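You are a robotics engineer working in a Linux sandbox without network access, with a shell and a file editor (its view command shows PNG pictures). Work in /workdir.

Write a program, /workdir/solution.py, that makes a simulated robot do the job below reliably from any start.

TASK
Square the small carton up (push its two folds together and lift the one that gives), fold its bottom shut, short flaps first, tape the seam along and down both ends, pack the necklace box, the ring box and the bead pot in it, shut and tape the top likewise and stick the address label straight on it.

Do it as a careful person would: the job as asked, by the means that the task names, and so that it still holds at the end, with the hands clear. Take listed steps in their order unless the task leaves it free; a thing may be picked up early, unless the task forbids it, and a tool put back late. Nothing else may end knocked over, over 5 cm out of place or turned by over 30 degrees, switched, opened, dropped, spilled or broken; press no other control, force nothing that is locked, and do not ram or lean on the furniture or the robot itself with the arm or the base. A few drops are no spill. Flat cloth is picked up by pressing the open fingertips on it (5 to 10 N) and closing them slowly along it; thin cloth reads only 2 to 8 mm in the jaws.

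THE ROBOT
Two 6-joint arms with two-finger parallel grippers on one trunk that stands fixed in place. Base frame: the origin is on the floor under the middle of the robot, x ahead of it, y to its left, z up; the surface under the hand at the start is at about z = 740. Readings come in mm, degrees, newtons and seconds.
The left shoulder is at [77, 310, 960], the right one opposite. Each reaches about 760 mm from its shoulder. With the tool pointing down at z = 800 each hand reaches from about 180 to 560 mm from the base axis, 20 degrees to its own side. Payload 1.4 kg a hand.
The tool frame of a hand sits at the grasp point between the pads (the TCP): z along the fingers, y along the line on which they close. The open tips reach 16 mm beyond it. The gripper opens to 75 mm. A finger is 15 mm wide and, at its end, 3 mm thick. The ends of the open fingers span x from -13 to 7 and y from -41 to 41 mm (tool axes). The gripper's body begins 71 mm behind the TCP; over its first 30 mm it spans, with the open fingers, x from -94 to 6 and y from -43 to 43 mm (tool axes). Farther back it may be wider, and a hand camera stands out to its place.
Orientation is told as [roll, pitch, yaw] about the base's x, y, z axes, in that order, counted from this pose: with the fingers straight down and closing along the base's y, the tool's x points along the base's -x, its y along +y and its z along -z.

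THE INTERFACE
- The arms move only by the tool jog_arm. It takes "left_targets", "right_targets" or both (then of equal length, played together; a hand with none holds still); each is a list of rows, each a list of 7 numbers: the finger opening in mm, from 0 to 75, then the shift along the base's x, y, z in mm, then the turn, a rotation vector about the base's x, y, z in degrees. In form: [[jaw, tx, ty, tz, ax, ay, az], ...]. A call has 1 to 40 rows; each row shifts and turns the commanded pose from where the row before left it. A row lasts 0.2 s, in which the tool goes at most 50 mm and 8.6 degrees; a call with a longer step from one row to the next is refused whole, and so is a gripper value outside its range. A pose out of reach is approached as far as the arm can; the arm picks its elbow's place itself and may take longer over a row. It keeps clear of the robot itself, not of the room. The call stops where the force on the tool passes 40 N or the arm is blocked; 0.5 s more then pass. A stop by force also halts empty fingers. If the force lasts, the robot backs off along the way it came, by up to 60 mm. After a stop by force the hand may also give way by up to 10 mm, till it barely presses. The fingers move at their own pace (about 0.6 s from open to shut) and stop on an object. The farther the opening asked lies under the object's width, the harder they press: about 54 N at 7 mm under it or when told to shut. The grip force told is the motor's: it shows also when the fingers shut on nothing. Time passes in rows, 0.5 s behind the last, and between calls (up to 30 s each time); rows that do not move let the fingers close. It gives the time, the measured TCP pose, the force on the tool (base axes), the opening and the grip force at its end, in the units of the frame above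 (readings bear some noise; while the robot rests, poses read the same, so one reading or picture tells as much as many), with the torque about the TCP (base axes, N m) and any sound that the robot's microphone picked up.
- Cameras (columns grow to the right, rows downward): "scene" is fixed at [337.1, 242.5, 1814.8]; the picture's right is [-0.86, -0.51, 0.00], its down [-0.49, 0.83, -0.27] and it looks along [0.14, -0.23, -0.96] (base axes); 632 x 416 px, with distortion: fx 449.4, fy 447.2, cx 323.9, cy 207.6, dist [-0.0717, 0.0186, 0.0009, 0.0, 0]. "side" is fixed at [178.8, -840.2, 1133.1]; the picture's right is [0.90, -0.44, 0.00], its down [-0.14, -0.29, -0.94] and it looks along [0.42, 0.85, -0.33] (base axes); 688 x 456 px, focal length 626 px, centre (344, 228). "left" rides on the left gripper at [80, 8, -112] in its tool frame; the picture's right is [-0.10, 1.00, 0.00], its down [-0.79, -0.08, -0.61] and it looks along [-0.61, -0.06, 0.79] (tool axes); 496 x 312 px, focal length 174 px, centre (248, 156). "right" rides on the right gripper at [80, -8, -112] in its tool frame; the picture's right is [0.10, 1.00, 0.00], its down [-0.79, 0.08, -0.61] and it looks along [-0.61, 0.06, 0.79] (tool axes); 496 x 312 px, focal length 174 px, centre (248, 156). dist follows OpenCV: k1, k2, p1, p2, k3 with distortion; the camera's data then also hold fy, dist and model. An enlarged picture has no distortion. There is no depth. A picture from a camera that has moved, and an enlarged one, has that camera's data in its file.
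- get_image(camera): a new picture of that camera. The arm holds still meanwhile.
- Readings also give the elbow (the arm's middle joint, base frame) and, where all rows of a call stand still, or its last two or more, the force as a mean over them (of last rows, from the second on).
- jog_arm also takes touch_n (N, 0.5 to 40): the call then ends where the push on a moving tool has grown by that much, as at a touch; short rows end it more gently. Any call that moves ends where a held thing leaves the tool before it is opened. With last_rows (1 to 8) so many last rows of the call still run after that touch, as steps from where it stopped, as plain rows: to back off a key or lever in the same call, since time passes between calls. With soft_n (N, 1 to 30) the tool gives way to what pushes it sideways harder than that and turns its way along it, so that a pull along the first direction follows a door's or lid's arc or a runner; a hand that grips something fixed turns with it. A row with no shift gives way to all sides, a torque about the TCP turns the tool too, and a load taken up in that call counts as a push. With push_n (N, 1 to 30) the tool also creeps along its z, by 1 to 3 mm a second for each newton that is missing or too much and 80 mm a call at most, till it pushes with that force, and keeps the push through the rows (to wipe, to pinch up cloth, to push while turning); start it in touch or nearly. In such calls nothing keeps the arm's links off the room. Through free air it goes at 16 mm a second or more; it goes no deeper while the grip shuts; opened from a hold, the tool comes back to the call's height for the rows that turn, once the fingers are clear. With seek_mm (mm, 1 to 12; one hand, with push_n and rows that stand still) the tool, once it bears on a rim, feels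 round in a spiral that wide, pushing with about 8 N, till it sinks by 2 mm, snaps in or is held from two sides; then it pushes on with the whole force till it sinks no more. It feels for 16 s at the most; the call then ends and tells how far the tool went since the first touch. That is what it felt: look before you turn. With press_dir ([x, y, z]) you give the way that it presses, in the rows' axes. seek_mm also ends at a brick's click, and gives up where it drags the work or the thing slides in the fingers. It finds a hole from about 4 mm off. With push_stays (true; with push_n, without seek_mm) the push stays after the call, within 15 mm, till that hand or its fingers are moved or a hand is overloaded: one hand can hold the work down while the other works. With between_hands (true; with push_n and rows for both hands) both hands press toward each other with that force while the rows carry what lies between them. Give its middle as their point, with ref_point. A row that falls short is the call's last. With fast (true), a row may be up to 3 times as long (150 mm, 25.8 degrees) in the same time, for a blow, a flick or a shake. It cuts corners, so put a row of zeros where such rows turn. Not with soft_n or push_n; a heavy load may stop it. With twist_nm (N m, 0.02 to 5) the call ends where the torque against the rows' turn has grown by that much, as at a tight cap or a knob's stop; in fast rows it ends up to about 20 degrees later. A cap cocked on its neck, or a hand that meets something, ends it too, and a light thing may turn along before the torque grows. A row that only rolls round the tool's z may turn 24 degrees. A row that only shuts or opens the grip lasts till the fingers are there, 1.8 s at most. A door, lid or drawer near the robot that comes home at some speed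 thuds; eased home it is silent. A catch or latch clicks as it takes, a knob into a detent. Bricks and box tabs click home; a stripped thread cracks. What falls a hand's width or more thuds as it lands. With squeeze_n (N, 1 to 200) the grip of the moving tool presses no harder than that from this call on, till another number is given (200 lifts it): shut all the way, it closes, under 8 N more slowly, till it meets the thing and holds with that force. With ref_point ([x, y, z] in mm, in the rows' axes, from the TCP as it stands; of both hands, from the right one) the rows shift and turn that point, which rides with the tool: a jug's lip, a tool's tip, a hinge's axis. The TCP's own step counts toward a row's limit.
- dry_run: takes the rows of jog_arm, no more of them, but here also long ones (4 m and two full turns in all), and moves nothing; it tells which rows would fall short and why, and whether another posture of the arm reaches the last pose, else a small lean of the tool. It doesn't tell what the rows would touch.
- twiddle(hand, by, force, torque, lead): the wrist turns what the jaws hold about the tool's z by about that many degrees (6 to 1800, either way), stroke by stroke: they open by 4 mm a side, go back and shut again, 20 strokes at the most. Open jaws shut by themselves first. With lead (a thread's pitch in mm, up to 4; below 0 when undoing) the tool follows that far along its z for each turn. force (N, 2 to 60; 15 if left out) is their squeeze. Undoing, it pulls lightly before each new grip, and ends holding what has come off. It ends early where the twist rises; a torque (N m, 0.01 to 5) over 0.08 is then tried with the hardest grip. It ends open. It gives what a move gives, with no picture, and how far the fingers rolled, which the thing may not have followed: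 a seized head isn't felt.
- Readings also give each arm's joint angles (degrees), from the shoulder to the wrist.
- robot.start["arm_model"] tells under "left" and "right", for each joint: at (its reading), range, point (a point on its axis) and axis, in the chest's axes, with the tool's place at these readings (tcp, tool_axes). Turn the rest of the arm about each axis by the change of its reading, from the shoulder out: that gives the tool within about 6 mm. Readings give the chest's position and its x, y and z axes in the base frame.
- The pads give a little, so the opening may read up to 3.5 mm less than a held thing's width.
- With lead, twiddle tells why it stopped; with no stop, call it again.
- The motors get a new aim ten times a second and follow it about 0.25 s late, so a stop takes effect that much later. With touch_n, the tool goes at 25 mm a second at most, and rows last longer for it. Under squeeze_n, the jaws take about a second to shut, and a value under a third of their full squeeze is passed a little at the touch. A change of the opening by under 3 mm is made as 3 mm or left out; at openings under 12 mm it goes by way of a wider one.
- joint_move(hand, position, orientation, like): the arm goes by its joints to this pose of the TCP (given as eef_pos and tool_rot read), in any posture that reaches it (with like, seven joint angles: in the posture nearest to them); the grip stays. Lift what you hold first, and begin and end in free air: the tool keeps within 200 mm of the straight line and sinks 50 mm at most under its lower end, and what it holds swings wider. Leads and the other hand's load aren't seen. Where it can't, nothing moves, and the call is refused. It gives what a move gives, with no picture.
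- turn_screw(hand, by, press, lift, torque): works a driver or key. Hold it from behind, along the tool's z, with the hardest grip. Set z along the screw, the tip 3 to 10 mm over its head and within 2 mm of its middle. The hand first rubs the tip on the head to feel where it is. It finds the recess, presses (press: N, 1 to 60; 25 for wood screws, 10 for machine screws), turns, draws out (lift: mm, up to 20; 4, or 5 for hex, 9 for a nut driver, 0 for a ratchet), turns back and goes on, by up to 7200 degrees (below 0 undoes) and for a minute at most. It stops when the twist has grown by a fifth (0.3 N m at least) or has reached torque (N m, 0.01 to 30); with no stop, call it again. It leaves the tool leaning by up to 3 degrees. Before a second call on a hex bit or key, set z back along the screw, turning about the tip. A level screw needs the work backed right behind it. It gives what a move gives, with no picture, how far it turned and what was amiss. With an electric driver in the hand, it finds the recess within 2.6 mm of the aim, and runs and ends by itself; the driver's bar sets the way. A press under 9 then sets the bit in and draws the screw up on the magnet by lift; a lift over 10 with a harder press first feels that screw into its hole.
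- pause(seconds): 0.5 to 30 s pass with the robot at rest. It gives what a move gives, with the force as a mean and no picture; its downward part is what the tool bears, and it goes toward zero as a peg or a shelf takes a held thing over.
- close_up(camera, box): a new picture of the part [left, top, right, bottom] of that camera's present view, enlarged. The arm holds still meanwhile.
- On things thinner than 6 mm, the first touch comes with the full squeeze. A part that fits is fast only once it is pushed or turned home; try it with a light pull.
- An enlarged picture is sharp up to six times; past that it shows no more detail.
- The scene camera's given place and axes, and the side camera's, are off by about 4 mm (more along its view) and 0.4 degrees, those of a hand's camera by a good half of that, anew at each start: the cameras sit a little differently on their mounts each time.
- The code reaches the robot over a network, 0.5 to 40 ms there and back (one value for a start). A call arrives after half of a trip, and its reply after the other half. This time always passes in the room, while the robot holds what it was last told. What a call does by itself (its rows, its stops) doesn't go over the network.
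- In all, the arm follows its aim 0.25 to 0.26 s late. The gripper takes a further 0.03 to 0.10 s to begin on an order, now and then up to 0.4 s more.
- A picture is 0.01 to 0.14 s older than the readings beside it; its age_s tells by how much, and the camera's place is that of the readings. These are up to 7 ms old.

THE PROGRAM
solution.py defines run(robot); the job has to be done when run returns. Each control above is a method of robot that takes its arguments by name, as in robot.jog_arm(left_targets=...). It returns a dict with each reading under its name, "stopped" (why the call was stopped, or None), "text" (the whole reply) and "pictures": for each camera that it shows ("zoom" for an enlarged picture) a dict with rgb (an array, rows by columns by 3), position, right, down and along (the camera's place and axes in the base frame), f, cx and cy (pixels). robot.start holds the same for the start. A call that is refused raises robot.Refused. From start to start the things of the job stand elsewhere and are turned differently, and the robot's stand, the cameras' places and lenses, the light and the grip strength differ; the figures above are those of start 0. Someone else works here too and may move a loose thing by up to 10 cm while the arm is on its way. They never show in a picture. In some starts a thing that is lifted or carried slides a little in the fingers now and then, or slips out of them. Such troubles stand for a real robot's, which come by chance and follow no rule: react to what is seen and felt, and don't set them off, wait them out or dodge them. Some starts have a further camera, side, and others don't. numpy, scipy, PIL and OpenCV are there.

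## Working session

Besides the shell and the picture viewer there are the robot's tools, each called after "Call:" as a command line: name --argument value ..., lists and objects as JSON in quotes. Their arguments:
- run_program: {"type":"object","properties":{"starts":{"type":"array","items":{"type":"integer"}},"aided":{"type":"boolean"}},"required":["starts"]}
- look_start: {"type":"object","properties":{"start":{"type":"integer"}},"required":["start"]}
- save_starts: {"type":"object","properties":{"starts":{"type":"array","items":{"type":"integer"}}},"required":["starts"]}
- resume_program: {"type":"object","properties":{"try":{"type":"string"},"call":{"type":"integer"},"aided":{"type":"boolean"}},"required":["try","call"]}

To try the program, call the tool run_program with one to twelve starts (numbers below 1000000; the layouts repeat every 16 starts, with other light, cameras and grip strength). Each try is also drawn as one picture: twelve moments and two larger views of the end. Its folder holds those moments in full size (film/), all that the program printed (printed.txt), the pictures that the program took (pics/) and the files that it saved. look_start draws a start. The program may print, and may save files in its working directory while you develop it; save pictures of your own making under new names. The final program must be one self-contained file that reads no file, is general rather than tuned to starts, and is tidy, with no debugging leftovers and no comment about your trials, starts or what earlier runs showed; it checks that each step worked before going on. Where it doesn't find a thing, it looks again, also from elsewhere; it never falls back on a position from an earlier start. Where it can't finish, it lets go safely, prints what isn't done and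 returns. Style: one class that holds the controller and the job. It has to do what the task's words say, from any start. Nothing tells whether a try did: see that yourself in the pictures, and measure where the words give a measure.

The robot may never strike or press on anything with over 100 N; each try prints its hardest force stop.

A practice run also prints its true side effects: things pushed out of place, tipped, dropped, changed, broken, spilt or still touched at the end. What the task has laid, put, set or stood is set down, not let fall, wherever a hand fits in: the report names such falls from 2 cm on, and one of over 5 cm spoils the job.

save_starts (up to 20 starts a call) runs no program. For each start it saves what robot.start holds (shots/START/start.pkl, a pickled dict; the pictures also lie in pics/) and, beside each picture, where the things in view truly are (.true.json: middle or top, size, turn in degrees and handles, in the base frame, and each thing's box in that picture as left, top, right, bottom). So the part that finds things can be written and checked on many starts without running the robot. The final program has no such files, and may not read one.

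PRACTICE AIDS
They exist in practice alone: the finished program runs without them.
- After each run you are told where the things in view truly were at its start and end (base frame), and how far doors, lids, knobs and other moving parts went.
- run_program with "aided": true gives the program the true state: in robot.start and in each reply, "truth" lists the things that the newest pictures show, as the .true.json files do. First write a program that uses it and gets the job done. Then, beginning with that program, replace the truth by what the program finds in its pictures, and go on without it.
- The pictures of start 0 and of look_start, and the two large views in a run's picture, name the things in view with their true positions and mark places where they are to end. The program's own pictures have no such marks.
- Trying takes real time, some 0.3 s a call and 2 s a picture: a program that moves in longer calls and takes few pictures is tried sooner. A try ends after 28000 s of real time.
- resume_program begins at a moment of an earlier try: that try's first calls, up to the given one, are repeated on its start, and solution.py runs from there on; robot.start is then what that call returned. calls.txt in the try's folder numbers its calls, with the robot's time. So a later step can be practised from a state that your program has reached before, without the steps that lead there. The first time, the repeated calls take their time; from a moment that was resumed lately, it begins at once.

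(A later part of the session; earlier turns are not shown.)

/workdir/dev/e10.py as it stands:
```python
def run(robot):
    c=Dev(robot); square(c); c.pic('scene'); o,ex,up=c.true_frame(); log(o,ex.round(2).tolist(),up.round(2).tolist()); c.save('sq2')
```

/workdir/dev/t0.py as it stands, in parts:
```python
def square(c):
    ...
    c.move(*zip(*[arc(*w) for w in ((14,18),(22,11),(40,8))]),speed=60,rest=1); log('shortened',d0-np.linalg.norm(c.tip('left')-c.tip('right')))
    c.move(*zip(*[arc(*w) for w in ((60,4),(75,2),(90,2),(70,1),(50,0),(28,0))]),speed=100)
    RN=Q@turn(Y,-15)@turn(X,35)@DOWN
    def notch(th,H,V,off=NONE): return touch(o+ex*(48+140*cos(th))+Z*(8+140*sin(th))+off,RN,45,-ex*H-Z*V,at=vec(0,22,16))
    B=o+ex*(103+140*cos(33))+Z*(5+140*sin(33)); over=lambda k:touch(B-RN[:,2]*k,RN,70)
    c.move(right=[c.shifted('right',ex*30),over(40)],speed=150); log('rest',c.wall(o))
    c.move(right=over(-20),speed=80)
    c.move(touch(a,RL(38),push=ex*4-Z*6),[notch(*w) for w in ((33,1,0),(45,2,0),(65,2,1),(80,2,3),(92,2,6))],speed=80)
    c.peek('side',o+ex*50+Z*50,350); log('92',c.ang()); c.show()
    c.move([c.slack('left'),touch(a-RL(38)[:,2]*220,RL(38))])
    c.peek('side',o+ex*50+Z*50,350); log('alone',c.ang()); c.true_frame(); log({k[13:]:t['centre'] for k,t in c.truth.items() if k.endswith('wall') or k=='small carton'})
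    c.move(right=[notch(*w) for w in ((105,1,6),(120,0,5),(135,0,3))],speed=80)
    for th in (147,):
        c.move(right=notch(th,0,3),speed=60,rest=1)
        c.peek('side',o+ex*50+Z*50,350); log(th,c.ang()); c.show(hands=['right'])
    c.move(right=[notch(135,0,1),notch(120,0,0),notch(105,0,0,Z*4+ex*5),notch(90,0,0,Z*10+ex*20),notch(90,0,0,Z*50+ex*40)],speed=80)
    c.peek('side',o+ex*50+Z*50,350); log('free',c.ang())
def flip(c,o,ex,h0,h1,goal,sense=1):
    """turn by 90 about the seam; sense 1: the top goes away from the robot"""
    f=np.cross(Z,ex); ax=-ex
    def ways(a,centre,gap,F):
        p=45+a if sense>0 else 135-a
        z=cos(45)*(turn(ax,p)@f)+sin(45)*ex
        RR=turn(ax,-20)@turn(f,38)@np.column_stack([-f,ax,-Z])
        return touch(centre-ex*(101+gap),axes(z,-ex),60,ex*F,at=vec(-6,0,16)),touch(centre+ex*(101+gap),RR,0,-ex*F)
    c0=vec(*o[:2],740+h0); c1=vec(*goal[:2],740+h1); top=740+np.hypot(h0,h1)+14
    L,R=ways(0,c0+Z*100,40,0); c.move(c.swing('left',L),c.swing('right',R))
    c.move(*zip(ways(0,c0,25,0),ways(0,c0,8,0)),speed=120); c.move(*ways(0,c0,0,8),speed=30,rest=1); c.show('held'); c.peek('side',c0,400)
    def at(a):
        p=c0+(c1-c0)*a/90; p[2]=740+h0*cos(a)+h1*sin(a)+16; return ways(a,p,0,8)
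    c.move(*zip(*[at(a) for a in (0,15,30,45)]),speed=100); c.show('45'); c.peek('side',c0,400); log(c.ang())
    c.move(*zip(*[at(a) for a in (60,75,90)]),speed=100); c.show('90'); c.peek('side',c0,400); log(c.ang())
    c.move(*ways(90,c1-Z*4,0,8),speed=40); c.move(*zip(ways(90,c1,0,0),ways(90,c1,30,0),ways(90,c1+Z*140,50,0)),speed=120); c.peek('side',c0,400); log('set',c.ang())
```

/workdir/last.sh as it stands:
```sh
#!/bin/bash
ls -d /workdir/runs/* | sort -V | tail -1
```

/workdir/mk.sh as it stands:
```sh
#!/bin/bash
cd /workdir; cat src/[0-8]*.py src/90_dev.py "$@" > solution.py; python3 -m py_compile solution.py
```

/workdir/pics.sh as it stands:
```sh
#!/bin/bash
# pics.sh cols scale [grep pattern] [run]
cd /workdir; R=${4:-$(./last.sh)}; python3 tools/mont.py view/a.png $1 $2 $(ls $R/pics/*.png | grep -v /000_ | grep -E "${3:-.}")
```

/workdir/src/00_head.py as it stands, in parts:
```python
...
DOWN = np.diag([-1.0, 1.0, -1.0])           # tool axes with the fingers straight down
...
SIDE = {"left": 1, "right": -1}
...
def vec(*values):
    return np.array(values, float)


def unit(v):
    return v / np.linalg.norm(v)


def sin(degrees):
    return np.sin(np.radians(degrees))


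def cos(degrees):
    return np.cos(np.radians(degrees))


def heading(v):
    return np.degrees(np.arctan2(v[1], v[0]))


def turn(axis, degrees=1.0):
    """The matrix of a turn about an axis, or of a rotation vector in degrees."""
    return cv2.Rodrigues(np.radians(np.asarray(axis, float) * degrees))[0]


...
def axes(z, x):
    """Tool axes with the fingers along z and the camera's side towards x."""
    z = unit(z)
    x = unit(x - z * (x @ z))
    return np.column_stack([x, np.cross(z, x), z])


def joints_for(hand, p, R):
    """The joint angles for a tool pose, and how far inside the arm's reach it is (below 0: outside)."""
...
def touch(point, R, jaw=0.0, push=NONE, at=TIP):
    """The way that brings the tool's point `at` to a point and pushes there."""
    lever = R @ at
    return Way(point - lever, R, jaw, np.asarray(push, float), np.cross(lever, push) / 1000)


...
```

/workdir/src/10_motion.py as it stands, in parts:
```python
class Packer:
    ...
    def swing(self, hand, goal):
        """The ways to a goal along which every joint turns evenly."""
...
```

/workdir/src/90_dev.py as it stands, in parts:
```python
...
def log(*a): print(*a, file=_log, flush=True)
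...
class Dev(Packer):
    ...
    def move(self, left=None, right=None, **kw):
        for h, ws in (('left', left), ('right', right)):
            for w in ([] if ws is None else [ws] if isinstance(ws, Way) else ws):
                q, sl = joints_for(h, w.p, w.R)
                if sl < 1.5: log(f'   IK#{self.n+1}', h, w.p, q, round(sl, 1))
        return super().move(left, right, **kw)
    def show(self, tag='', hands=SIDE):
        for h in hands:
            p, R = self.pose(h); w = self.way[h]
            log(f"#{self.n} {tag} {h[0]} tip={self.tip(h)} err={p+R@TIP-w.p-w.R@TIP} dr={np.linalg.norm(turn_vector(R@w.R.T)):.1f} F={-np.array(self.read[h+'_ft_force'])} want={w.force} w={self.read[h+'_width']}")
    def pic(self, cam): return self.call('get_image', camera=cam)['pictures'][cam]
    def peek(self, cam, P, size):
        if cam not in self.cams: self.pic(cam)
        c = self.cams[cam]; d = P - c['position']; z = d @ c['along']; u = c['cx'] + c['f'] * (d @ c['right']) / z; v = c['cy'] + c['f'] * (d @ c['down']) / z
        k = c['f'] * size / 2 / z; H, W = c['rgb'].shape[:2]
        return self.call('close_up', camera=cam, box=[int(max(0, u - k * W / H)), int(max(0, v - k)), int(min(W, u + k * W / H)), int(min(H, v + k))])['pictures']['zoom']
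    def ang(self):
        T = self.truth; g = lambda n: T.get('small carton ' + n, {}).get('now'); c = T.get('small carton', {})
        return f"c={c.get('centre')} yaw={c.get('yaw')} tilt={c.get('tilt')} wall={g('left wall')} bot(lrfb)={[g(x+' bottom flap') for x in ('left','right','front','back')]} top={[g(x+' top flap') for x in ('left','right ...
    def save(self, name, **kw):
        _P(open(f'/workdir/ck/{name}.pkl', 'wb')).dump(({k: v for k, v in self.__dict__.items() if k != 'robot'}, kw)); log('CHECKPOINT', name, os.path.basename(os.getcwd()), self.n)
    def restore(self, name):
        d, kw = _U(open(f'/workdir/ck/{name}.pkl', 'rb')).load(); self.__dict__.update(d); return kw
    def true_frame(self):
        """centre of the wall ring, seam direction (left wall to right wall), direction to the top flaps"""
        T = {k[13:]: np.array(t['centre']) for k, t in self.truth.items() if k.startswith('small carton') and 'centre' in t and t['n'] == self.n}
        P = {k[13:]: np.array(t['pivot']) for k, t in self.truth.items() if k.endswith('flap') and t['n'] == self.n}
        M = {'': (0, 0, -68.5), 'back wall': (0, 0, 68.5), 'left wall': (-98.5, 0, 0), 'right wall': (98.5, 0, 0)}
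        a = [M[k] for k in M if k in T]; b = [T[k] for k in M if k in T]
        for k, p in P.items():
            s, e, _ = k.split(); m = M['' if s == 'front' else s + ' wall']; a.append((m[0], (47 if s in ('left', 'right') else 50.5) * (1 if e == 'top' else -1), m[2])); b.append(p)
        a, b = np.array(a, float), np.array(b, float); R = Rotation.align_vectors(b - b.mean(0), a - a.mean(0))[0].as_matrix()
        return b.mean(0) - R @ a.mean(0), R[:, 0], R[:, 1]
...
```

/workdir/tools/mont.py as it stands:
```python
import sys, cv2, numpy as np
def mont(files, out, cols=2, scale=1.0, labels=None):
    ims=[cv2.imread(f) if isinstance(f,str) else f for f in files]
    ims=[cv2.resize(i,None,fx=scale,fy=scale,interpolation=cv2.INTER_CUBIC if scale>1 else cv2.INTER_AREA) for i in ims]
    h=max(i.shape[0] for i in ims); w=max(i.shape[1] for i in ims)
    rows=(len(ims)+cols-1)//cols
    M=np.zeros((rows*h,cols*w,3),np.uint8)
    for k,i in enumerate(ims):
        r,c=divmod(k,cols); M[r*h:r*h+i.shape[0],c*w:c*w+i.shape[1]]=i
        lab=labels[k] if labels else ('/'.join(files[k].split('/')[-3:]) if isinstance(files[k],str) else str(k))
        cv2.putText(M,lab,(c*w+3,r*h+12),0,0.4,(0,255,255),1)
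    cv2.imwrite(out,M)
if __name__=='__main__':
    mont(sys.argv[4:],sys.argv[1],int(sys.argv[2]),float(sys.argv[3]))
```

Call:
run_program --starts '[2]' --aided true

```text
start 2: the program ran to its end; ended at 36 s after 21 calls; force stops 0; side effects: none; picture: runs/028_start2/film.png
truly, at the start (base frame, mm): small carton middle [438.0, -122.0, 742.0], turned -90.0 degrees; necklace box middle [497.0, 101.0, 753.0], turned 110.0 degrees; small carton inside top [394.0, -122.0, 813.0], turned -90.0 degrees; ring box middle [560.0, 265.0, 758.0], turned 19.0 degrees; bead pot middle [370.0, 194.0, 767.0], turned -110.0 degrees; address label middle [660.0, 131.0, 815.0], turned -120.0 degrees; small carton left bottom flap middle [356.0, -91.0, 748.0], turned to 0.0 degrees (shut 90.0, open 0.0); small carton front bottom flap middle [352.0, -122.0, 742.0], turned to 0.0 degrees (shut 90.0, open 0.0); small carton left wall middle [439.0, -92.0, 748.0], turned to 2.0 degrees (shut 90.0, open 0.0); small carton back bottom flap middle [351.0, -261.0, 751.0], turned to 0.0 degrees (shut 90.0, open 0.0); small carton right bottom flap middle [355.0, -292.0, 744.0], turned to -0.0 degrees (shut 90.0, open 0.0); small carton back wall middle [437.0, -262.0, 751.0], turned to 178.0 degrees (shut 90.0, open 0.0); small carton left top flap middle [521.0, -93.0, 748.0], turned to 0.0 degrees (shut 90.0, open 0.0); small carton right wall middle [437.0, -293.0, 744.0], turned to 2.0 degrees (shut 90.0, open 0.0); small carton front top flap middle [525.0, -123.0, 742.0], turned to 0.0 degrees (shut 90.0, open 0.0); small carton back top flap middle [524.0, -263.0, 751.0], turned to 0.0 degrees (shut 90.0, open 0.0)
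truly, at the end (base frame, mm): small carton middle [448.0, -83.0, 742.0], turned -91.0 degrees; necklace box middle [500.0, 125.0, 753.0], turned 113.0 degrees; small carton inside top [404.0, -82.0, 813.0], turned -91.0 degrees; ring box middle [560.0, 265.0, 758.0], turned 19.0 degrees; bead pot middle [370.0, 194.0, 767.0], turned -110.0 degrees; address label middle [660.0, 131.0, 815.0], turned -120.0 degrees; small carton right wall middle [447.0, -191.0, 813.0], turned to 84.8 degrees (shut 90.0, open 0.0); small carton right bottom flap middle [364.0, -190.0, 813.0], turned to -0.0 degrees (shut 90.0, open 0.0); small carton back wall middle [448.0, -95.0, 885.0], turned to 95.3 degrees (shut 90.0, open 0.0); small carton left bottom flap middle [367.0, 14.0, 814.0], turned to -0.0 degrees (shut 90.0, open 0.0); small carton right top flap middle [529.0, -192.0, 813.0], turned to -0.0 degrees (shut 90.0, open 0.0); small carton left wall middle [450.0, 13.0, 814.0], turned to 84.8 degrees (shut 90.0, open 0.0); small carton back bottom flap middle [362.0, -94.0, 885.0], turned to -0.0 degrees (shut 90.0, open 0.0); small carton back top flap middle [534.0, -97.0, 885.0], turned to -0.0 degrees (shut 90.0, open 0.0); small carton left top flap middle [532.0, 11.0, 814.0], turned to 1.3 degrees (shut 90.0, open 0.0); small carton front bottom flap middle [362.0, -82.0, 742.0], turned to 0.1 degrees (shut 90.0, open 0.0)
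truly, parts that move: small carton left bottom flap turns from 90 (shut) to 0 (open) degrees: 0 at the start, 0 to 0 on the way, -0 at the end; small carton front bottom flap turns from 90 (shut) to 0 (open) degrees: 0 at the start, 0 to 0.1 on the way, 0.1 at the end; small carton left wall turns from 90 (shut) to 0 (open) degrees: 2 at the start, 2 to 135 on the way, 84.8 at the end; small carton back bottom flap turns from 90 (shut) to 0 (open) degrees: 0 at the start, 0 to 0 on the way, -0 at the end; small carton right bottom flap turns from 90 (shut) to 0 (open) degrees: -0 at the start, -0 to -0 on the way, -0 at the end; small carton back wall turns from 90 (shut) to 0 (open) degrees: 178 at the start, 45 to 178 on the way, 95.3 at the end; small carton left top flap turns from 90 (shut) to 0 (open) degrees: 0 at the start, 0 to 3.7 on the way, 1.3 at the end; small carton right wall turns from 90 (shut) to 0 (open) degrees: 2 at the start, 2 to 135 on the way, 84.8 at the end
```

```bash
cd /workdir && cut -c1-200 $(./last.sh)/log.txt; ./pics.sh 6 0.33
```

```text
shortened 20.575261302626416
rest 32.8
92 c=[442.0, -126.0, 743.0] yaw=-90.0 tilt=1 wall=101.5 bot(lrfb)=[-0.0, -0.0, 0.0, -0.0] top=[3.7, -0.0, 0.0, -0.0]
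#13  l tip=[432.9 -23.4 744.4] err=[-5.1 -2.4  3.4] dr=1.7 F=[ 3.7 -4.7 -6.8] want=[ 0. -4. -6.] w=0.0
#13  r tip=[ 447.6 -187.   876.6] err=[ 6.3 -3.8  0.9] dr=1.2 F=[ 0.9  2.9 -8.9] want=[ 0.  2. -6.] w=45.6
alone c=[442.0, -126.0, 742.0] yaw=-90.0 tilt=0 wall=100.8 bot(lrfb)=[-0.0, -0.0, 0.0, -0.0] top=[3.7, -0.0, 0.0, -0.0]
{'': [442.0, -126.0, 742.0], 'left wall': [441.0, -11.0, 812.0], 'back wall': [442.0, -99.0, 883.0], 'right wall': [442.0, -214.0, 813.0]}
147 c=[456.0, -76.0, 742.0] yaw=-90.0 tilt=0 wall=135.0 bot(lrfb)=[-0.0, -0.0, 0.0, -0.0] top=[3.7, -0.0, 0.0, -0.0]
#18  r tip=[456.2 -77.6 838.8] err=[14.9 -7.  26.8] dr=3.2 F=[  3.2   5.6 -15.1] want=[ 0.  0. -3.] w=44.8
free c=[448.0, -83.0, 742.0] yaw=-91.0 tilt=0 wall=84.8 bot(lrfb)=[-0.0, -0.0, 0.1, -0.0] top=[1.3, -0.0, 0.0, -0.0]
[448.2 -89.5 813.8] [-0.02, -1.0, -0.03] [1.0, -0.02, 0.0]
CHECKPOINT sq2 028_start2 21
```

View /workdir/view/a.png

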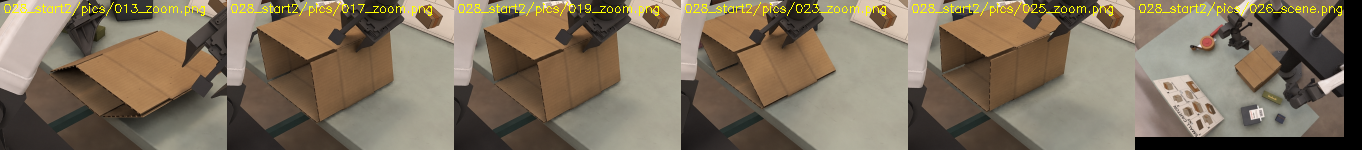

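```bash
cd /workdir && cat > tools/flipik.py <<'E'
exec(open('/workdir/src/00_head.py').read())
import itertools
np.set_printoptions(precision=0,suppress=True,linewidth=150)
res=[]
def chuck(hand,yaw,psi,cam,p):
    ex=vec(cos(yaw),sin(yaw),0); f=np.cross(Z,ex); inward=ex*SIDE[hand]
    z=cos(psi)*(turn(-ex,p)@f)+sin(psi)*inward
    return axes(z,inward*cam),inward
for hand,yaw,(psi,cam),p0 in itertools.product(SIDE,(-110,-90,-70,-50),((45,1),(55,1),(65,1),(60,-1),(70,-1)),range(-20,61,10)):
    grid={}
    for x,y in itertools.product(range(340,561,40),range(-260,141,50)):
        s=[]
        for a,h in ((0,73),(0,125),(45,160),(90,125),(90,55)):
            R,inw=chuck(hand,yaw,psi,cam,p0+a); w=touch(vec(x,y,740+h)-inw*103,R)
            s.append(joints_for(hand,w.p,w.R)[1])
        grid[x,y]=min(s)
    good=[k for k,v in grid.items() if v>8]
    res.append((len(good),hand,yaw,psi,cam,p0,max(grid.items(),key=lambda t:t[1]),good))
res.sort(key=lambda t:-t[0])
seen=set()
for r in res:
    k=r[1:3]+r[4:5]
    if k in seen or not r[0]: continue
    seen.add(k); g=np.array(r[7]); print(r[:6],r[6][0],round(r[6][1]),'x',g[:,0].min(),g[:,0].max(),'y',g[:,1].min(),g[:,1].max())
E
python3 tools/flipik.py
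```

```text
(40, 'left', -50, 60, -1, 50) (540, -210) 50 x 340 540 y -260 140
(38, 'left', -70, 60, -1, 50) (380, -260) 39 x 340 540 y -260 90
(23, 'right', -110, 60, -1, 50) (420, 140) 25 x 340 540 y -60 140
(20, 'left', -90, 70, -1, 40) (420, -260) 25 x 340 500 y -260 40
(11, 'right', -110, 65, 1, 30) (500, -160) 20 x 340 540 y -210 -110
(11, 'right', -90, 70, -1, 50) (380, 140) 13 x 340 460 y -10 140
(10, 'right', -90, 65, 1, 30) (420, -10) 21 x 340 500 y -110 40
(9, 'left', -90, 55, 1, 20) (500, -10) 17 x 340 500 y -60 140
(7, 'left', -110, 55, 1, 20) (380, -160) 16 x 340 380 y -210 -10
(7, 'left', -70, 65, 1, 40) (420, 140) 21 x 340 540 y 90 140
(5, 'right', -70, 55, 1, 20) (380, 140) 14 x 340 380 y 40 140
(4, 'left', -110, 70, -1, 20) (380, -210) 13 x 340 380 y -260 -110
(1, 'right', -70, 60, -1, 20) (380, 140) 8 x 380 380 y 140 140
```

```bash
cd /workdir && python3 - <<'E'
s=open('dev/t0.py').read()
s=s[:s.index('def flip')]
s=s.replace("""    c.peek('side',o+ex*50+Z*50,350); log('92',c.ang()); c.show()
""","").replace("""    c.peek('side',o+ex*50+Z*50,350); log('alone',c.ang()); c.true_frame(); log({k[13:]:t['centre'] for k,t in c.truth.items() if k.endswith('wall') or k=='small carton'})
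""","")
a=s.index("    c.move(right=[notch(*w) for w in ((105"); 
s=s[:a]+'''    c.move(right=[notch(*w) for w in ((105,1,6),(120,0,5),(131,0,6))],speed=80,rest=2)
    c.peek('side',o+ex*50+Z*50,350); log(135,c.ang()); c.show(hands=['right'])
    c.move(right=[notch(120,0,1),notch(105,0,0),notch(90,0,0,ex*3),notch(80,0,0,Z*6+ex*10),notch(80,0,0,Z*50+ex*40)],speed=60)
    c.peek('side',o+ex*50+Z*50,350); log('free',c.ang())
def drag(c,goal,yaw1):
    t=c.truth['small carton']; o=vec(*t['centre'][:2],740); yaw0=t['yaw']
    def ways(s,h,V):
        yaw=yaw0+(yaw1-yaw0)*s; ex=vec(cos(yaw),sin(yaw),0); p=o+(vec(*goal,740)-o)*s; P=turn(Y,-20)
        return touch(p-ex*70+Z*(8+h),P@turn(X,-15)@DOWN,0,-Z*V),touch(p+ex*90+Z*(12+h),P@turn(X,15)@DOWN,0,-Z*V)
    L,R=ways(0,80,0); c.move(L,R); c.move(*ways(0,8,0),speed=100); c.move(*ways(0,0,5),speed=25)
    c.move(*zip(*[ways(s,0,5) for s in (.25,.5,.75,1)]),speed=60,rest=1); c.show('dragged'); c.move(*zip(ways(1,5,0),ways(1,80,0)))
    c.peek('side',vec(*goal,740),400); log(c.ang())
def flip(c,o,ex,h0,h1,goal,yaw1,sense=1):
    """turn by 90 about the seam; sense 1: the top goes away from the robot"""
    yaw0=heading(ex)
    def ways(a,centre,gap,F):
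        yaw=yaw0+(yaw1-yaw0)*a/90; ex=vec(cos(yaw),sin(yaw),0); f=np.cross(Z,ex); ax=-ex
        p=48+a if sense>0 else 138-a
        z=cos(65)*(turn(ax,p)@f)+sin(65)*ex
        RR=turn(ax,-20)@turn(f,38)@np.column_stack([-f,ax,-Z])
        return touch(centre-ex*(103.5+gap),axes(z,-ex),60,ex*F,at=vec(-7,0,16)),touch(centre+ex*(103.5+gap)+Z*6,RR,0,-ex*F,at=vec(3,3,16))
    c0=vec(*o[:2],740+h0); c1=vec(*goal[:2],740+h1)
    L,R=ways(0,c0+Z*120,40,0); c.move(c.swing('left',L),c.swing('right',R))
    c.move(*zip(ways(0,c0,25,0),ways(0,c0,8,0)),speed=120); c.move(*ways(0,c0,0,7),speed=30,rest=1); c.show('held'); c.peek('side',c0,400); log(c.ang())
    def at(a):
        p=c0+(c1-c0)*a/90; p[2]=740+h0*cos(a)+h1*sin(a)+16; return ways(a,p,0,7)
    c.move(*zip(*[at(a) for a in (0,15,30,45)]),speed=100); c.show('45'); c.peek('side',c0,400); log(c.ang())
    c.move(*zip(*[at(a) for a in (60,75,90)]),speed=100); c.show('90'); c.peek('side',c0,400); log(c.ang())
    c.move(*ways(90,c1-Z*2,0,7),speed=30); c.move(*zip(ways(90,c1,0,0),ways(90,c1,15,0)),speed=60); c.move(*zip(ways(90,c1,40,0),ways(90,c1+Z*140,60,0)),speed=150); c.peek('side',c0,400); log('set',c.ang())
'''
open('dev/t0.py','w').write(s)
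open('dev/e10.py','w').write('''def run(robot):
    c=Dev(robot); drag(c,(410,-170),-70); square(c); c.pic('scene'); o,ex,up=c.true_frame(); log(o,ex.round(2).tolist(),up.round(2).tolist()); c.save('sq2')
    flip(c,o,unit(ex*vec(1,1,0)),73,122,vec(430,-170,0),-65); c.pic('scene'); c.save('up2')
''')
s=open('src/90_dev.py').read()
s=s.replace("(0, 0, -68.5), 'back wall': (0, 0, 68.5), 'left wall': (-98.5, 0, 0), 'right wall': (98.5, 0, 0)","(0, 0, -71.7), 'back wall': (0, 0, 71.7), 'left wall': (-101.7, 0, 0), 'right wall': (101.7, 0, 0)")
open('src/90_dev.py','w').write(s)
E
./mk.sh dev/t0.py dev/e10.py
```

```text
(no output)
```

Call:
run_program --starts '[2]' --aided true

```text
start 2: the program ran to its end; ended at 63 s after 37 calls; force stops 0; side effects: none; picture: runs/029_start2/film.png
truly, at the start (base frame, mm): small carton middle [438.0, -122.0, 742.0], turned -90.0 degrees; necklace box middle [497.0, 101.0, 753.0], turned 110.0 degrees; small carton inside top [394.0, -122.0, 813.0], turned -90.0 degrees; ring box middle [560.0, 265.0, 758.0], turned 19.0 degrees; bead pot middle [370.0, 194.0, 767.0], turned -110.0 degrees; address label middle [660.0, 131.0, 815.0], turned -120.0 degrees; small carton left bottom flap middle [356.0, -91.0, 748.0], turned to 0.0 degrees (shut 90.0, open 0.0); small carton front bottom flap middle [352.0, -122.0, 742.0], turned to 0.0 degrees (shut 90.0, open 0.0); small carton left wall middle [439.0, -92.0, 748.0], turned to 2.0 degrees (shut 90.0, open 0.0); small carton back bottom flap middle [351.0, -261.0, 751.0], turned to 0.0 degrees (shut 90.0, open 0.0); small carton right bottom flap middle [355.0, -292.0, 744.0], turned to -0.0 degrees (shut 90.0, open 0.0); small carton back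 wall middle [437.0, -262.0, 751.0], turned to 178.0 degrees (shut 90.0, open 0.0); small carton left top flap middle [521.0, -93.0, 748.0], turned to 0.0 degrees (shut 90.0, open 0.0); small carton right wall middle [437.0, -293.0, 744.0], turned to 2.0 degrees (shut 90.0, open 0.0); small carton front top flap middle [525.0, -123.0, 742.0], turned to 0.0 degrees (shut 90.0, open 0.0); small carton back top flap middle [524.0, -263.0, 751.0], turned to 0.0 degrees (shut 90.0, open 0.0)
truly, at the end (base frame, mm): small carton middle [344.0, -4.0, 742.0], turned -65.0 degrees; necklace box middle [497.0, 101.0, 753.0], turned 110.0 degrees; small carton inside top [303.0, -22.0, 813.0], turned -65.0 degrees; ring box middle [560.0, 265.0, 758.0], turned 19.0 degrees; bead pot middle [370.0, 194.0, 767.0], turned -110.0 degrees; address label middle [660.0, 131.0, 815.0], turned -120.0 degrees; small carton back wall middle [378.0, -78.0, 859.0], turned to 126.0 degrees (shut 90.0, open 0.0); small carton back top flap middle [456.0, -42.0, 859.0], turned to 0.0 degrees (shut 90.0, open 0.0); small carton back bottom flap middle [300.0, -114.0, 859.0], turned to 0.0 degrees (shut 90.0, open 0.0); small carton left wall middle [318.0, 51.0, 801.0], turned to 54.0 degrees (shut 90.0, open 0.0); small carton left top flap middle [394.0, 85.0, 801.0], turned to 1.3 degrees (shut 90.0, open 0.0); small carton left bottom flap middle [243.0, 17.0, 801.0], turned to -0.0 degrees (shut 90.0, open 0.0); small carton right wall middle [403.0, -133.0, 799.0], turned to 54.0 degrees (shut 90.0, open 0.0); red tape gun middle [549.0, -513.0, 769.0], turned 5.0 degrees; small carton right top flap middle [478.0, -99.0, 799.0], turned to -0.0 degrees (shut 90.0, open 0.0); small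 carton right bottom flap middle [328.0, -168.0, 799.0], turned to -0.0 degrees (shut 90.0, open 0.0)
truly, parts that move: small carton left bottom flap turns from 90 (shut) to 0 (open) degrees: 0 at the start, 0 to 0 on the way, -0 at the end; small carton front bottom flap turns from 90 (shut) to 0 (open) degrees: 0 at the start, 0 to 0.1 on the way, 0 at the end; small carton left wall turns from 90 (shut) to 0 (open) degrees: 2 at the start, 2 to 135 on the way, 54 at the end; small carton back bottom flap turns from 90 (shut) to 0 (open) degrees: 0 at the start, 0 to 0 on the way, 0 at the end; small carton right bottom flap turns from 90 (shut) to 0 (open) degrees: -0 at the start, -0 to -0 on the way, -0 at the end; small carton back wall turns from 90 (shut) to 0 (open) degrees: 178 at the start, 45 to 178 on the way, 126 at the end; small carton left top flap turns from 90 (shut) to 0 (open) degrees: 0 at the start, 0 to 1.4 on the way, 1.3 at the end; small carton right wall turns from 90 (shut) to 0 (open) degrees: 2 at the start, 2 to 135 on the way, 54 at the end
```

```bash
cd /workdir && cut -c1-200 $(./last.sh)/log.txt; ./pics.sh 5 0.4
```

```text
#4 dragged l tip=[406.7 -80.9 751.1] err=[20.7 23.3  3.1] dr=5.2 F=[-1.4 -3.2 -5.2] want=[ 0.  0. -5.] w=0.0
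#4 dragged r tip=[ 436.2 -246.3  755.4] err=[-4.5  8.3  3.4] dr=2.2 F=[ 0.8 -0.8 -5.1] want=[ 0.  0. -5.] w=0.0
c=[426.0, -150.0, 742.0] yaw=-82.0 tilt=0 wall=2.0 bot(lrfb)=[0.0, -0.0, 0.0, 0.0] top=[0.0, -0.0, 0.0, 0.0]
shortened 19.330377727699386
rest 31.2
135 c=[430.0, -145.0, 742.0] yaw=-81.0 tilt=0 wall=135.0 bot(lrfb)=[0.0, -0.0, 0.1, 0.0] top=[1.4, -0.0, 0.1, -0.0]
#21  r tip=[ 429.4 -145.5  839. ] err=[  3.7 -21.6  -2.4] dr=4.1 F=[ -0.7   5.2 -11.5] want=[ 0.  0. -6.] w=44.8
free c=[428.0, -138.0, 742.0] yaw=-82.0 tilt=0 wall=80.9 bot(lrfb)=[0.0, -0.0, 0.1, 0.0] top=[1.3, -0.0, 0.1, -0.0]
[ 429.6 -149.1  812.8] [0.14, -0.99, -0.05] [0.99, 0.14, -0.0]
CHECKPOINT sq2 029_start2 24
#27 held l tip=[417.  -43.6 811.6] err=[-1.8 -0.4  3.4] dr=1.1 F=[ 1.9 -7.5 -0.6] want=[ 1.  -6.9  0. ] w=59.6
#27 held r tip=[ 446.5 -249.7  819.8] err=[-1.4  3.8  1.5] dr=1.6 F=[-1.2  6.7 -0.2] want=[-1.   6.9  0. ] w=0.0
c=[428.0, -144.0, 742.0] yaw=-79.0 tilt=0 wall=86.5 bot(lrfb)=[0.0, -0.0, 0.1, 0.0] top=[1.3, -0.0, 0.1, -0.0]
#29 45 l tip=[401.8 -74.8 910. ] err=[  2.6 -17.1  22.4] dr=6.2 F=[ 1.3 -0.7  0.9] want=[ 2.  -6.7  0. ] w=59.6
#29 45 r tip=[ 446.3 -233.2  908.6] err=[-17.   26.9   9.4] dr=6.8 F=[ 3.6 -0.7 -0.1] want=[-2.   6.7  0. ] w=0.0
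c=[405.0, -102.0, 742.0] yaw=-72.0 tilt=0 wall=72.1 bot(lrfb)=[-0.0, -0.0, 0.1, 0.0] top=[1.3, -0.0, 0.0, 0.0]
#31 90 l tip=[401.  -88.5 905.6] err=[ 20.3 -13.   31.8] dr=8.8 F=[ 0.2  0.2 -1.7] want=[ 3.  -6.3  0. ] w=59.6
#31 90 r tip=[ 458.2 -235.4  896.4] err=[-19.7  29.1  13.1] dr=8.2 F=[1.6 0.4 0.5] want=[-3.   6.3  0. ] w=0.0
c=[404.0, -102.0, 742.0] yaw=-72.0 tilt=0 wall=68.2 bot(lrfb)=[-0.0, -0.0, 0.1, 0.0] top=[1.3, -0.0, 0.0, 0.0]
   IK#35 right [ 495.  -311.5  879.1] [-12.5  60.7  42.9  88.7  49.3 -49.1] -0.7
   IK#35 right [ 503.5 -329.6 1019.1] [-14.4  61.6  13.8 118.5  49.7 -51.4] -30.5
set c=[344.0, -4.0, 742.0] yaw=-65.0 tilt=0 wall=54.0 bot(lrfb)=[-0.0, -0.0, 0.0, 0.0] top=[1.3, -0.0, 0.0, 0.0]
CHECKPOINT up2 029_start2 37
```

View /workdir/view/a.png

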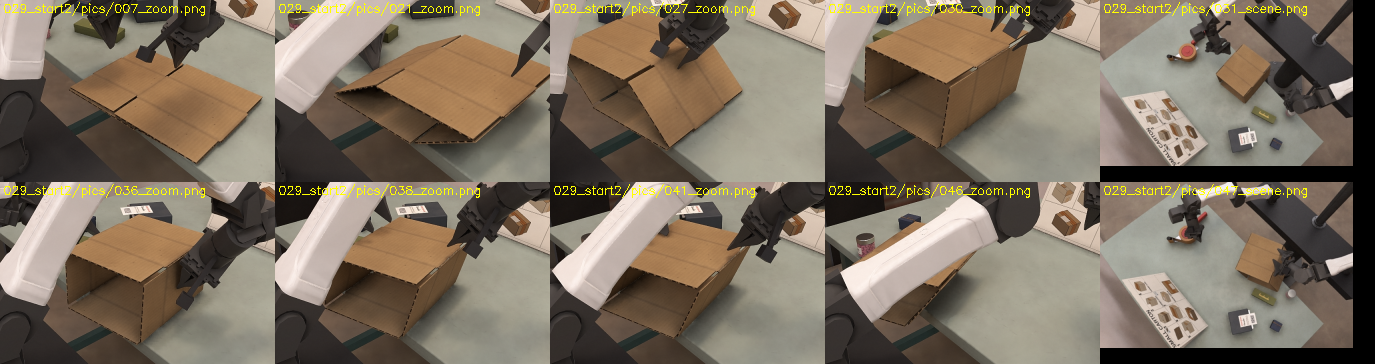

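```bash
cd /workdir && python3 - <<'E'
s=open('dev/t0.py').read()
a=s.index("    c.move(*zip(*[at(a) for a in (0,15,30,45)])"); b=s.index("    c.move(*ways(90,c1-Z*2")
s=s[:a]+'''    for a in (0,7,15,30,45,60,75,90):
        c.move(*at(a),speed=60); c.peek('side',c0+Z*30,400); log(a,c.ang()[:70]); c.show()
        if c.truth['small carton']['centre'][2]<745 and a>5: return
'''+s[b:]
open('dev/t0.py','w').write(s)
open('dev/e13.py','w').write('''def run(robot):
    c=Dev(robot); c.restore('sq2'); o,ex,up=c.true_frame()
    flip(c,o,unit(ex*vec(1,1,0)),73,122,vec(430,-170,0),-65); c.pic('scene'); c.save('up2')
''')
E
./mk.sh dev/t0.py dev/e13.py
```

```text
(no output)
```

Call:
resume_program --try "029_start2" --call 24 --aided true

```text
start 2: the program ran to its end; ended at 59 s after 15 calls; force stops 0; side effects: none; picture: runs/030_start2/film.png
truly, at the start (base frame, mm): small carton middle [438.0, -122.0, 742.0], turned -90.0 degrees; necklace box middle [497.0, 101.0, 753.0], turned 110.0 degrees; small carton inside top [394.0, -122.0, 813.0], turned -90.0 degrees; ring box middle [560.0, 265.0, 758.0], turned 19.0 degrees; bead pot middle [370.0, 194.0, 767.0], turned -110.0 degrees; address label middle [660.0, 131.0, 815.0], turned -120.0 degrees; small carton left bottom flap middle [356.0, -91.0, 748.0], turned to 0.0 degrees (shut 90.0, open 0.0); small carton front bottom flap middle [352.0, -122.0, 742.0], turned to 0.0 degrees (shut 90.0, open 0.0); small carton left wall middle [439.0, -92.0, 748.0], turned to 2.0 degrees (shut 90.0, open 0.0); small carton back bottom flap middle [351.0, -261.0, 751.0], turned to 0.0 degrees (shut 90.0, open 0.0); small carton right bottom flap middle [355.0, -292.0, 744.0], turned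 to -0.0 degrees (shut 90.0, open 0.0); small carton back wall middle [437.0, -262.0, 751.0], turned to 178.0 degrees (shut 90.0, open 0.0); small carton left top flap middle [521.0, -93.0, 748.0], turned to 0.0 degrees (shut 90.0, open 0.0); small carton right wall middle [437.0, -293.0, 744.0], turned to 2.0 degrees (shut 90.0, open 0.0); small carton front top flap middle [525.0, -123.0, 742.0], turned to 0.0 degrees (shut 90.0, open 0.0); small carton back top flap middle [524.0, -263.0, 751.0], turned to 0.0 degrees (shut 90.0, open 0.0)
truly, at the end (base frame, mm): small carton middle [410.0, -114.0, 742.0], turned -71.0 degrees; necklace box middle [497.0, 101.0, 753.0], turned 110.0 degrees; small carton inside top [367.0, -128.0, 813.0], turned -71.0 degrees; ring box middle [560.0, 265.0, 758.0], turned 19.0 degrees; bead pot middle [370.0, 194.0, 767.0], turned -110.0 degrees; address label middle [660.0, 131.0, 815.0], turned -120.0 degrees; small carton back wall middle [423.0, -154.0, 879.0], turned to 107.7 degrees (shut 90.0, open 0.0); small carton left wall middle [384.0, -37.0, 811.0], turned to 72.3 degrees (shut 90.0, open 0.0); small carton right wall middle [449.0, -230.0, 810.0], turned to 72.3 degrees (shut 90.0, open 0.0); small carton back top flap middle [505.0, -126.0, 879.0], turned to 0.0 degrees (shut 90.0, open 0.0); small carton back bottom flap middle [342.0, -181.0, 879.0], turned to 0.0 degrees (shut 90.0, open 0.0); small carton left top flap middle [462.0, -12.0, 811.0], turned to 1.3 degrees (shut 90.0, open 0.0); small carton right bottom flap middle [371.0, -256.0, 810.0], turned to -0.0 degrees (shut 90.0, open 0.0); small carton left bottom flap middle [306.0, -64.0, 811.0], turned to 0.0 degrees (shut 90.0, open 0.0); small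 carton right top flap middle [527.0, -204.0, 810.0], turned to -0.0 degrees (shut 90.0, open 0.0); small carton front top flap middle [492.0, -86.0, 742.0], turned to 0.0 degrees (shut 90.0, open 0.0)
truly, parts that move: small carton left bottom flap turns from 90 (shut) to 0 (open) degrees: 0 at the start, 0 to 0 on the way, 0 at the end; small carton front bottom flap turns from 90 (shut) to 0 (open) degrees: 0 at the start, 0 to 0.1 on the way, 0.1 at the end; small carton left wall turns from 90 (shut) to 0 (open) degrees: 2 at the start, 2 to 135 on the way, 72.3 at the end; small carton back bottom flap turns from 90 (shut) to 0 (open) degrees: 0 at the start, 0 to 0 on the way, 0 at the end; small carton right bottom flap turns from 90 (shut) to 0 (open) degrees: -0 at the start, -0 to -0 on the way, -0 at the end; small carton back wall turns from 90 (shut) to 0 (open) degrees: 178 at the start, 45 to 178 on the way, 107.7 at the end; small carton left top flap turns from 90 (shut) to 0 (open) degrees: 0 at the start, 0 to 1.4 on the way, 1.3 at the end; small carton right wall turns from 90 (shut) to 0 (open) degrees: 2 at the start, 2 to 135 on the way, 72.3 at the end
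```

```bash
cd /workdir && cut -c1-200 $(./last.sh)/log.txt; ./pics.sh 4 0.5 zoom
```

```text
#27 held l tip=[416.  -43.4 811. ] err=[-2.9 -0.3  2.7] dr=1.3 F=[ 2.1 -6.2 -0.1] want=[ 1.  -6.9  0. ] w=59.6
#27 held r tip=[ 446.2 -250.   821. ] err=[-1.7  3.5  2.7] dr=1.7 F=[0.5 5.9 0.6] want=[-1.   6.9  0. ] w=0.0
c=[426.0, -145.0, 742.0] yaw=-79.0 tilt=0 wall=86.4 bot(lrfb)=[0.0, -0.0, 0.1, 0.0] top=[1.3, -0.0, 0.1, -0.0]
0 c=[428.0, -146.0, 748.0] yaw=-79.0 tilt=3 wall=83.5 bot(lrfb)=[0.0, -0
#30  l tip=[417.8 -45.6 826.4] err=[-1.1 -2.5  2.1] dr=1.4 F=[ 0.2 -5.6  1.4] want=[ 1.  -6.9  0. ] w=59.6
#30  r tip=[ 447.5 -250.5  832.3] err=[-0.3  2.9 -2. ] dr=0.9 F=[-1.5  5.5  0.6] want=[-1.   6.9  0. ] w=0.0
7 c=[425.0, -140.0, 756.0] yaw=-76.0 tilt=8 wall=73.3 bot(lrfb)=[0.0, -0
#32  l tip=[412.4 -50.2 842.1] err=[-3.4 -5.   3.9] dr=2.2 F=[ 2.  -3.6  1.8] want=[ 1.1 -6.9  0. ] w=59.6
#32  r tip=[ 451.7 -248.7  848.6] err=[ 1.4  5.9 -0.1] dr=1.1 F=[-0.8  5.8  0.4] want=[-1.1  6.9  0. ] w=0.0
15 c=[410.0, -120.0, 769.0] yaw=-73.0 tilt=16 wall=52.7 bot(lrfb)=[0.0, -
#34  l tip=[410.  -63.8 874.3] err=[ -2.3 -16.3  21.9] dr=6.0 F=[ 0.4 -1.4  1. ] want=[ 1.3 -6.9  0. ] w=59.6
#34  r tip=[ 446.7 -240.8  866.8] err=[-6.4 15.1  3.4] dr=3.4 F=[-2.1  2.7  1. ] want=[-1.3  6.9  0. ] w=0.0
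30 c=[409.0, -120.0, 779.0] yaw=-73.0 tilt=22 wall=49.7 bot(lrfb)=[0.0, -
#36  l tip=[404.3 -70.8 896.4] err=[ -1.5 -18.4  22.4] dr=6.1 F=[ 1.4 -0.8  1.4] want=[ 1.7 -6.8  0. ] w=59.6
#36  r tip=[ 444.2 -235.1  892.7] err=[-13.9  23.    7.2] dr=5.9 F=[ 1.7 -0.2  0.7] want=[-1.7  6.8  0. ] w=0.0
45 c=[410.0, -114.0, 742.0] yaw=-71.0 tilt=0 wall=72.3 bot(lrfb)=[0.0, -0
#38  l tip=[401.9 -74.9 909.8] err=[  2.7 -17.3  22.2] dr=6.4 F=[-0.6  1.7  1.3] want=[ 2.  -6.7  0. ] w=59.6
#38  r tip=[ 446.6 -233.5  910.6] err=[-16.6  26.6  11.4] dr=6.7 F=[ 2.2 -0.8  0.6] want=[-2.   6.7  0. ] w=0.0
CHECKPOINT up2 030_start2 39
```

View /workdir/view/a.png

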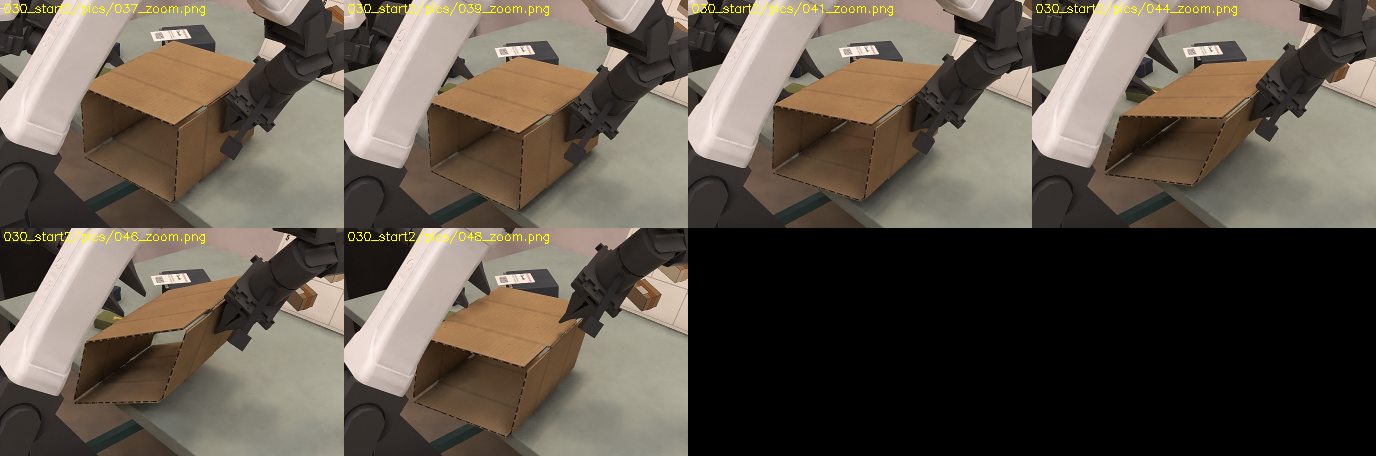

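```bash
cd /workdir && cat > tools/flipik.py <<'E'
exec(open('/workdir/src/00_head.py').read())
import itertools
np.set_printoptions(precision=0,suppress=True,linewidth=150)
for hand,yaw,psi in itertools.product(SIDE,(-105,-90,-75,-60,-45),(30,45,60,70)):
    ex=vec(cos(yaw),sin(yaw),0); f=np.cross(Z,ex); inw=ex*SIDE[hand]; R0=axes(cos(psi)*f+sin(psi)*inw,f); grid={}
    for x,y in itertools.product(range(380,581,40),range(-260,41,50)):
        s=[]
        for a,h in ((0,73),(45,150),(90,125),(100,140)):
            T=turn(-ex,a); w=touch(vec(x,y,740+h)+T@(-f*102+Z*72-inw*20),T@R0)
            s.append(joints_for(hand,w.p,w.R)[1])
        grid[x,y]=min(s)
    g=np.array([k for k,v in grid.items() if v>6]); b=max(grid,key=grid.get)
    if len(g)>8: print(hand,yaw,psi,len(g),b,round(grid[b]),'x',g[:,0].min(),g[:,0].max(),'y',g[:,1].min(),g[:,1].max(),'at 460,-160:',round(grid[460,-160]))
E
python3 tools/flipik.py
```

```text
left -60 60 13 (380, -260) 28 x 380 540 y -260 -110 at 460,-160: 17
left -60 70 18 (380, -260) 28 x 380 580 y -260 -60 at 460,-160: 12
left -45 45 15 (500, -60) 18 x 420 540 y -160 40 at 460,-160: 8
left -45 60 25 (500, -160) 28 x 380 580 y -210 40 at 460,-160: 27
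left -45 70 25 (380, -210) 28 x 380 580 y -260 -10 at 460,-160: 25
```

```bash
cd /workdir && python3 - <<'E'
s=open('dev/t0.py').read()
s=s.replace("c.show('dragged'); c.move(*zip(ways(1,5,0),ways(1,80,0)))","c.move(*ways(1,0,0),speed=8); c.show('dragged'); c.move(*zip(ways(1,5,0),ways(1,80,0)))")
s+='''def stand(c,o,ex,goal,yaw1):
    """lying on its side -> on its far flaps"""
    yaw0=heading(ex)
    def way(a,centre,jaw,back=0,yaw=None):
        yaw=yaw0+(yaw1-yaw0)*min(a,90)/90; ex=vec(cos(yaw),sin(yaw),0); f=np.cross(Z,ex); T=turn(-ex,a)
        return touch(centre+T@(-f*(102+back)+Z*72-ex*20),T@axes(cos(60)*f+sin(60)*ex,f),jaw,at=vec(0,0,12))
    c0=vec(*o[:2],740+73); c1=vec(*goal,740+122.5)
    c.move(c.swing('left',way(0,c0+Z*60,50,70)),c.swing('right',touch(vec(330,-380,980),turn(Y,-20)@DOWN)))
    c.move([way(0,c0,50,60),way(0,c0,50)],speed=100,rest=1); c.show('at',['left']); c.peek('side',c0,400)
    c.move(way(0,c0,0),rest=4); c.show('shut',['left']); c.peek('side',c0,400); log(c.ang())
    def at(a):
        p=c0+(c1-c0)*a/90; p[2]=740+73*cos(a)+122.5*sin(a)+np.interp(a,[0,20,90],[10,25,25]); return way(a,p,0)
    for aa in ((0,15,30,45),(60,75,90)):
        c.move([at(a) for a in aa],speed=120); c.peek('side',c0+Z*50,400); log(aa[-1],c.ang()); c.show('',['left'])
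    c.move(way(90,c1,0),speed=30,rest=2); c.peek('side',c0+Z*50,400); log('down',c.ang())
    c.move(way(90,c1,50),rest=2); c.move([way(90,c1,50,60),way(90,c1,50,100)]); c.peek('side',c0+Z*50,400); log('free',c.ang())
'''
open('dev/t0.py','w').write(s)
open('dev/e10.py','w').write('''def run(robot):
    c=Dev(robot); drag(c,(420,-150),-60); square(c); c.pic('scene'); o,ex,up=c.true_frame(); log(o,ex.round(2).tolist(),up.round(2).tolist()); c.save('sq2')
    stand(c,o,unit(ex*vec(1,1,0)),(460,-150),-55); c.pic('scene'); c.save('up2')
''')
E
./mk.sh dev/t0.py dev/e10.py
```

```text
(no output)
```

Call:
run_program --starts '[2]' --aided true

```text
start 2: the program ran to its end; ended at 67 s after 40 calls; force stops 0; side effects: none; picture: runs/031_start2/film.png
truly, at the start (base frame, mm): small carton middle [438.0, -122.0, 742.0], turned -90.0 degrees; necklace box middle [497.0, 101.0, 753.0], turned 110.0 degrees; small carton inside top [394.0, -122.0, 813.0], turned -90.0 degrees; ring box middle [560.0, 265.0, 758.0], turned 19.0 degrees; bead pot middle [370.0, 194.0, 767.0], turned -110.0 degrees; address label middle [660.0, 131.0, 815.0], turned -120.0 degrees; small carton left bottom flap middle [356.0, -91.0, 748.0], turned to 0.0 degrees (shut 90.0, open 0.0); small carton front bottom flap middle [352.0, -122.0, 742.0], turned to 0.0 degrees (shut 90.0, open 0.0); small carton left wall middle [439.0, -92.0, 748.0], turned to 2.0 degrees (shut 90.0, open 0.0); small carton back bottom flap middle [351.0, -261.0, 751.0], turned to 0.0 degrees (shut 90.0, open 0.0); small carton right bottom flap middle [355.0, -292.0, 744.0], turned to -0.0 degrees (shut 90.0, open 0.0); small carton back wall middle [437.0, -262.0, 751.0],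 turned to 178.0 degrees (shut 90.0, open 0.0); small carton left top flap middle [521.0, -93.0, 748.0], turned to 0.0 degrees (shut 90.0, open 0.0); small carton right wall middle [437.0, -293.0, 744.0], turned to 2.0 degrees (shut 90.0, open 0.0); small carton front top flap middle [525.0, -123.0, 742.0], turned to 0.0 degrees (shut 90.0, open 0.0); small carton back top flap middle [524.0, -263.0, 751.0], turned to 0.0 degrees (shut 90.0, open 0.0)
truly, at the end (base frame, mm): small carton middle [425.0, -129.0, 742.0], turned -75.0 degrees; necklace box middle [497.0, 101.0, 753.0], turned 110.0 degrees; small carton inside top [382.0, -141.0, 813.0], turned -75.0 degrees; ring box middle [560.0, 265.0, 758.0], turned 19.0 degrees; bead pot middle [370.0, 194.0, 767.0], turned -110.0 degrees; address label middle [660.0, 131.0, 815.0], turned -120.0 degrees; small carton back bottom flap middle [358.0, -214.0, 870.0], turned to 0.0 degrees (shut 90.0, open 0.0); small carton right bottom flap middle [380.0, -280.0, 805.0], turned to -0.0 degrees (shut 90.0, open 0.0); small carton back wall middle [441.0, -191.0, 870.0], turned to 117.3 degrees (shut 90.0, open 0.0); small carton right wall middle [460.0, -259.0, 805.0], turned to 62.7 degrees (shut 90.0, open 0.0); small carton back top flap middle [525.0, -169.0, 870.0], turned to -0.0 degrees (shut 90.0, open 0.0); small carton left top flap middle [486.0, -41.0, 806.0], turned to 1.3 degrees (shut 90.0, open 0.0); small carton left wall middle [407.0, -62.0, 807.0], turned to 62.7 degrees (shut 90.0, open 0.0); small carton right top flap middle [539.0, -237.0, 805.0], turned to -0.0 degrees (shut 90.0, open 0.0); small carton left bottom flap middle [327.0, -84.0, 807.0], turned to 0.0 degrees (shut 90.0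, open 0.0); small carton front bottom flap middle [341.0, -152.0, 742.0], turned to 0.1 degrees (shut 90.0, open 0.0)
truly, parts that move: small carton left bottom flap turns from 90 (shut) to 0 (open) degrees: 0 at the start, 0 to 0 on the way, 0 at the end; small carton front bottom flap turns from 90 (shut) to 0 (open) degrees: 0 at the start, 0 to 0.1 on the way, 0.1 at the end; small carton left wall turns from 90 (shut) to 0 (open) degrees: 2 at the start, 2 to 135 on the way, 62.7 at the end; small carton back bottom flap turns from 90 (shut) to 0 (open) degrees: 0 at the start, 0 to 0 on the way, 0 at the end; small carton right bottom flap turns from 90 (shut) to 0 (open) degrees: -0 at the start, -0 to -0 on the way, -0 at the end; small carton back wall turns from 90 (shut) to 0 (open) degrees: 178 at the start, 45 to 178 on the way, 117.3 at the end; small carton left top flap turns from 90 (shut) to 0 (open) degrees: 0 at the start, 0 to 1.5 on the way, 1.3 at the end; small carton right wall turns from 90 (shut) to 0 (open) degrees: 2 at the start, 2 to 135 on the way, 62.7 at the end
```

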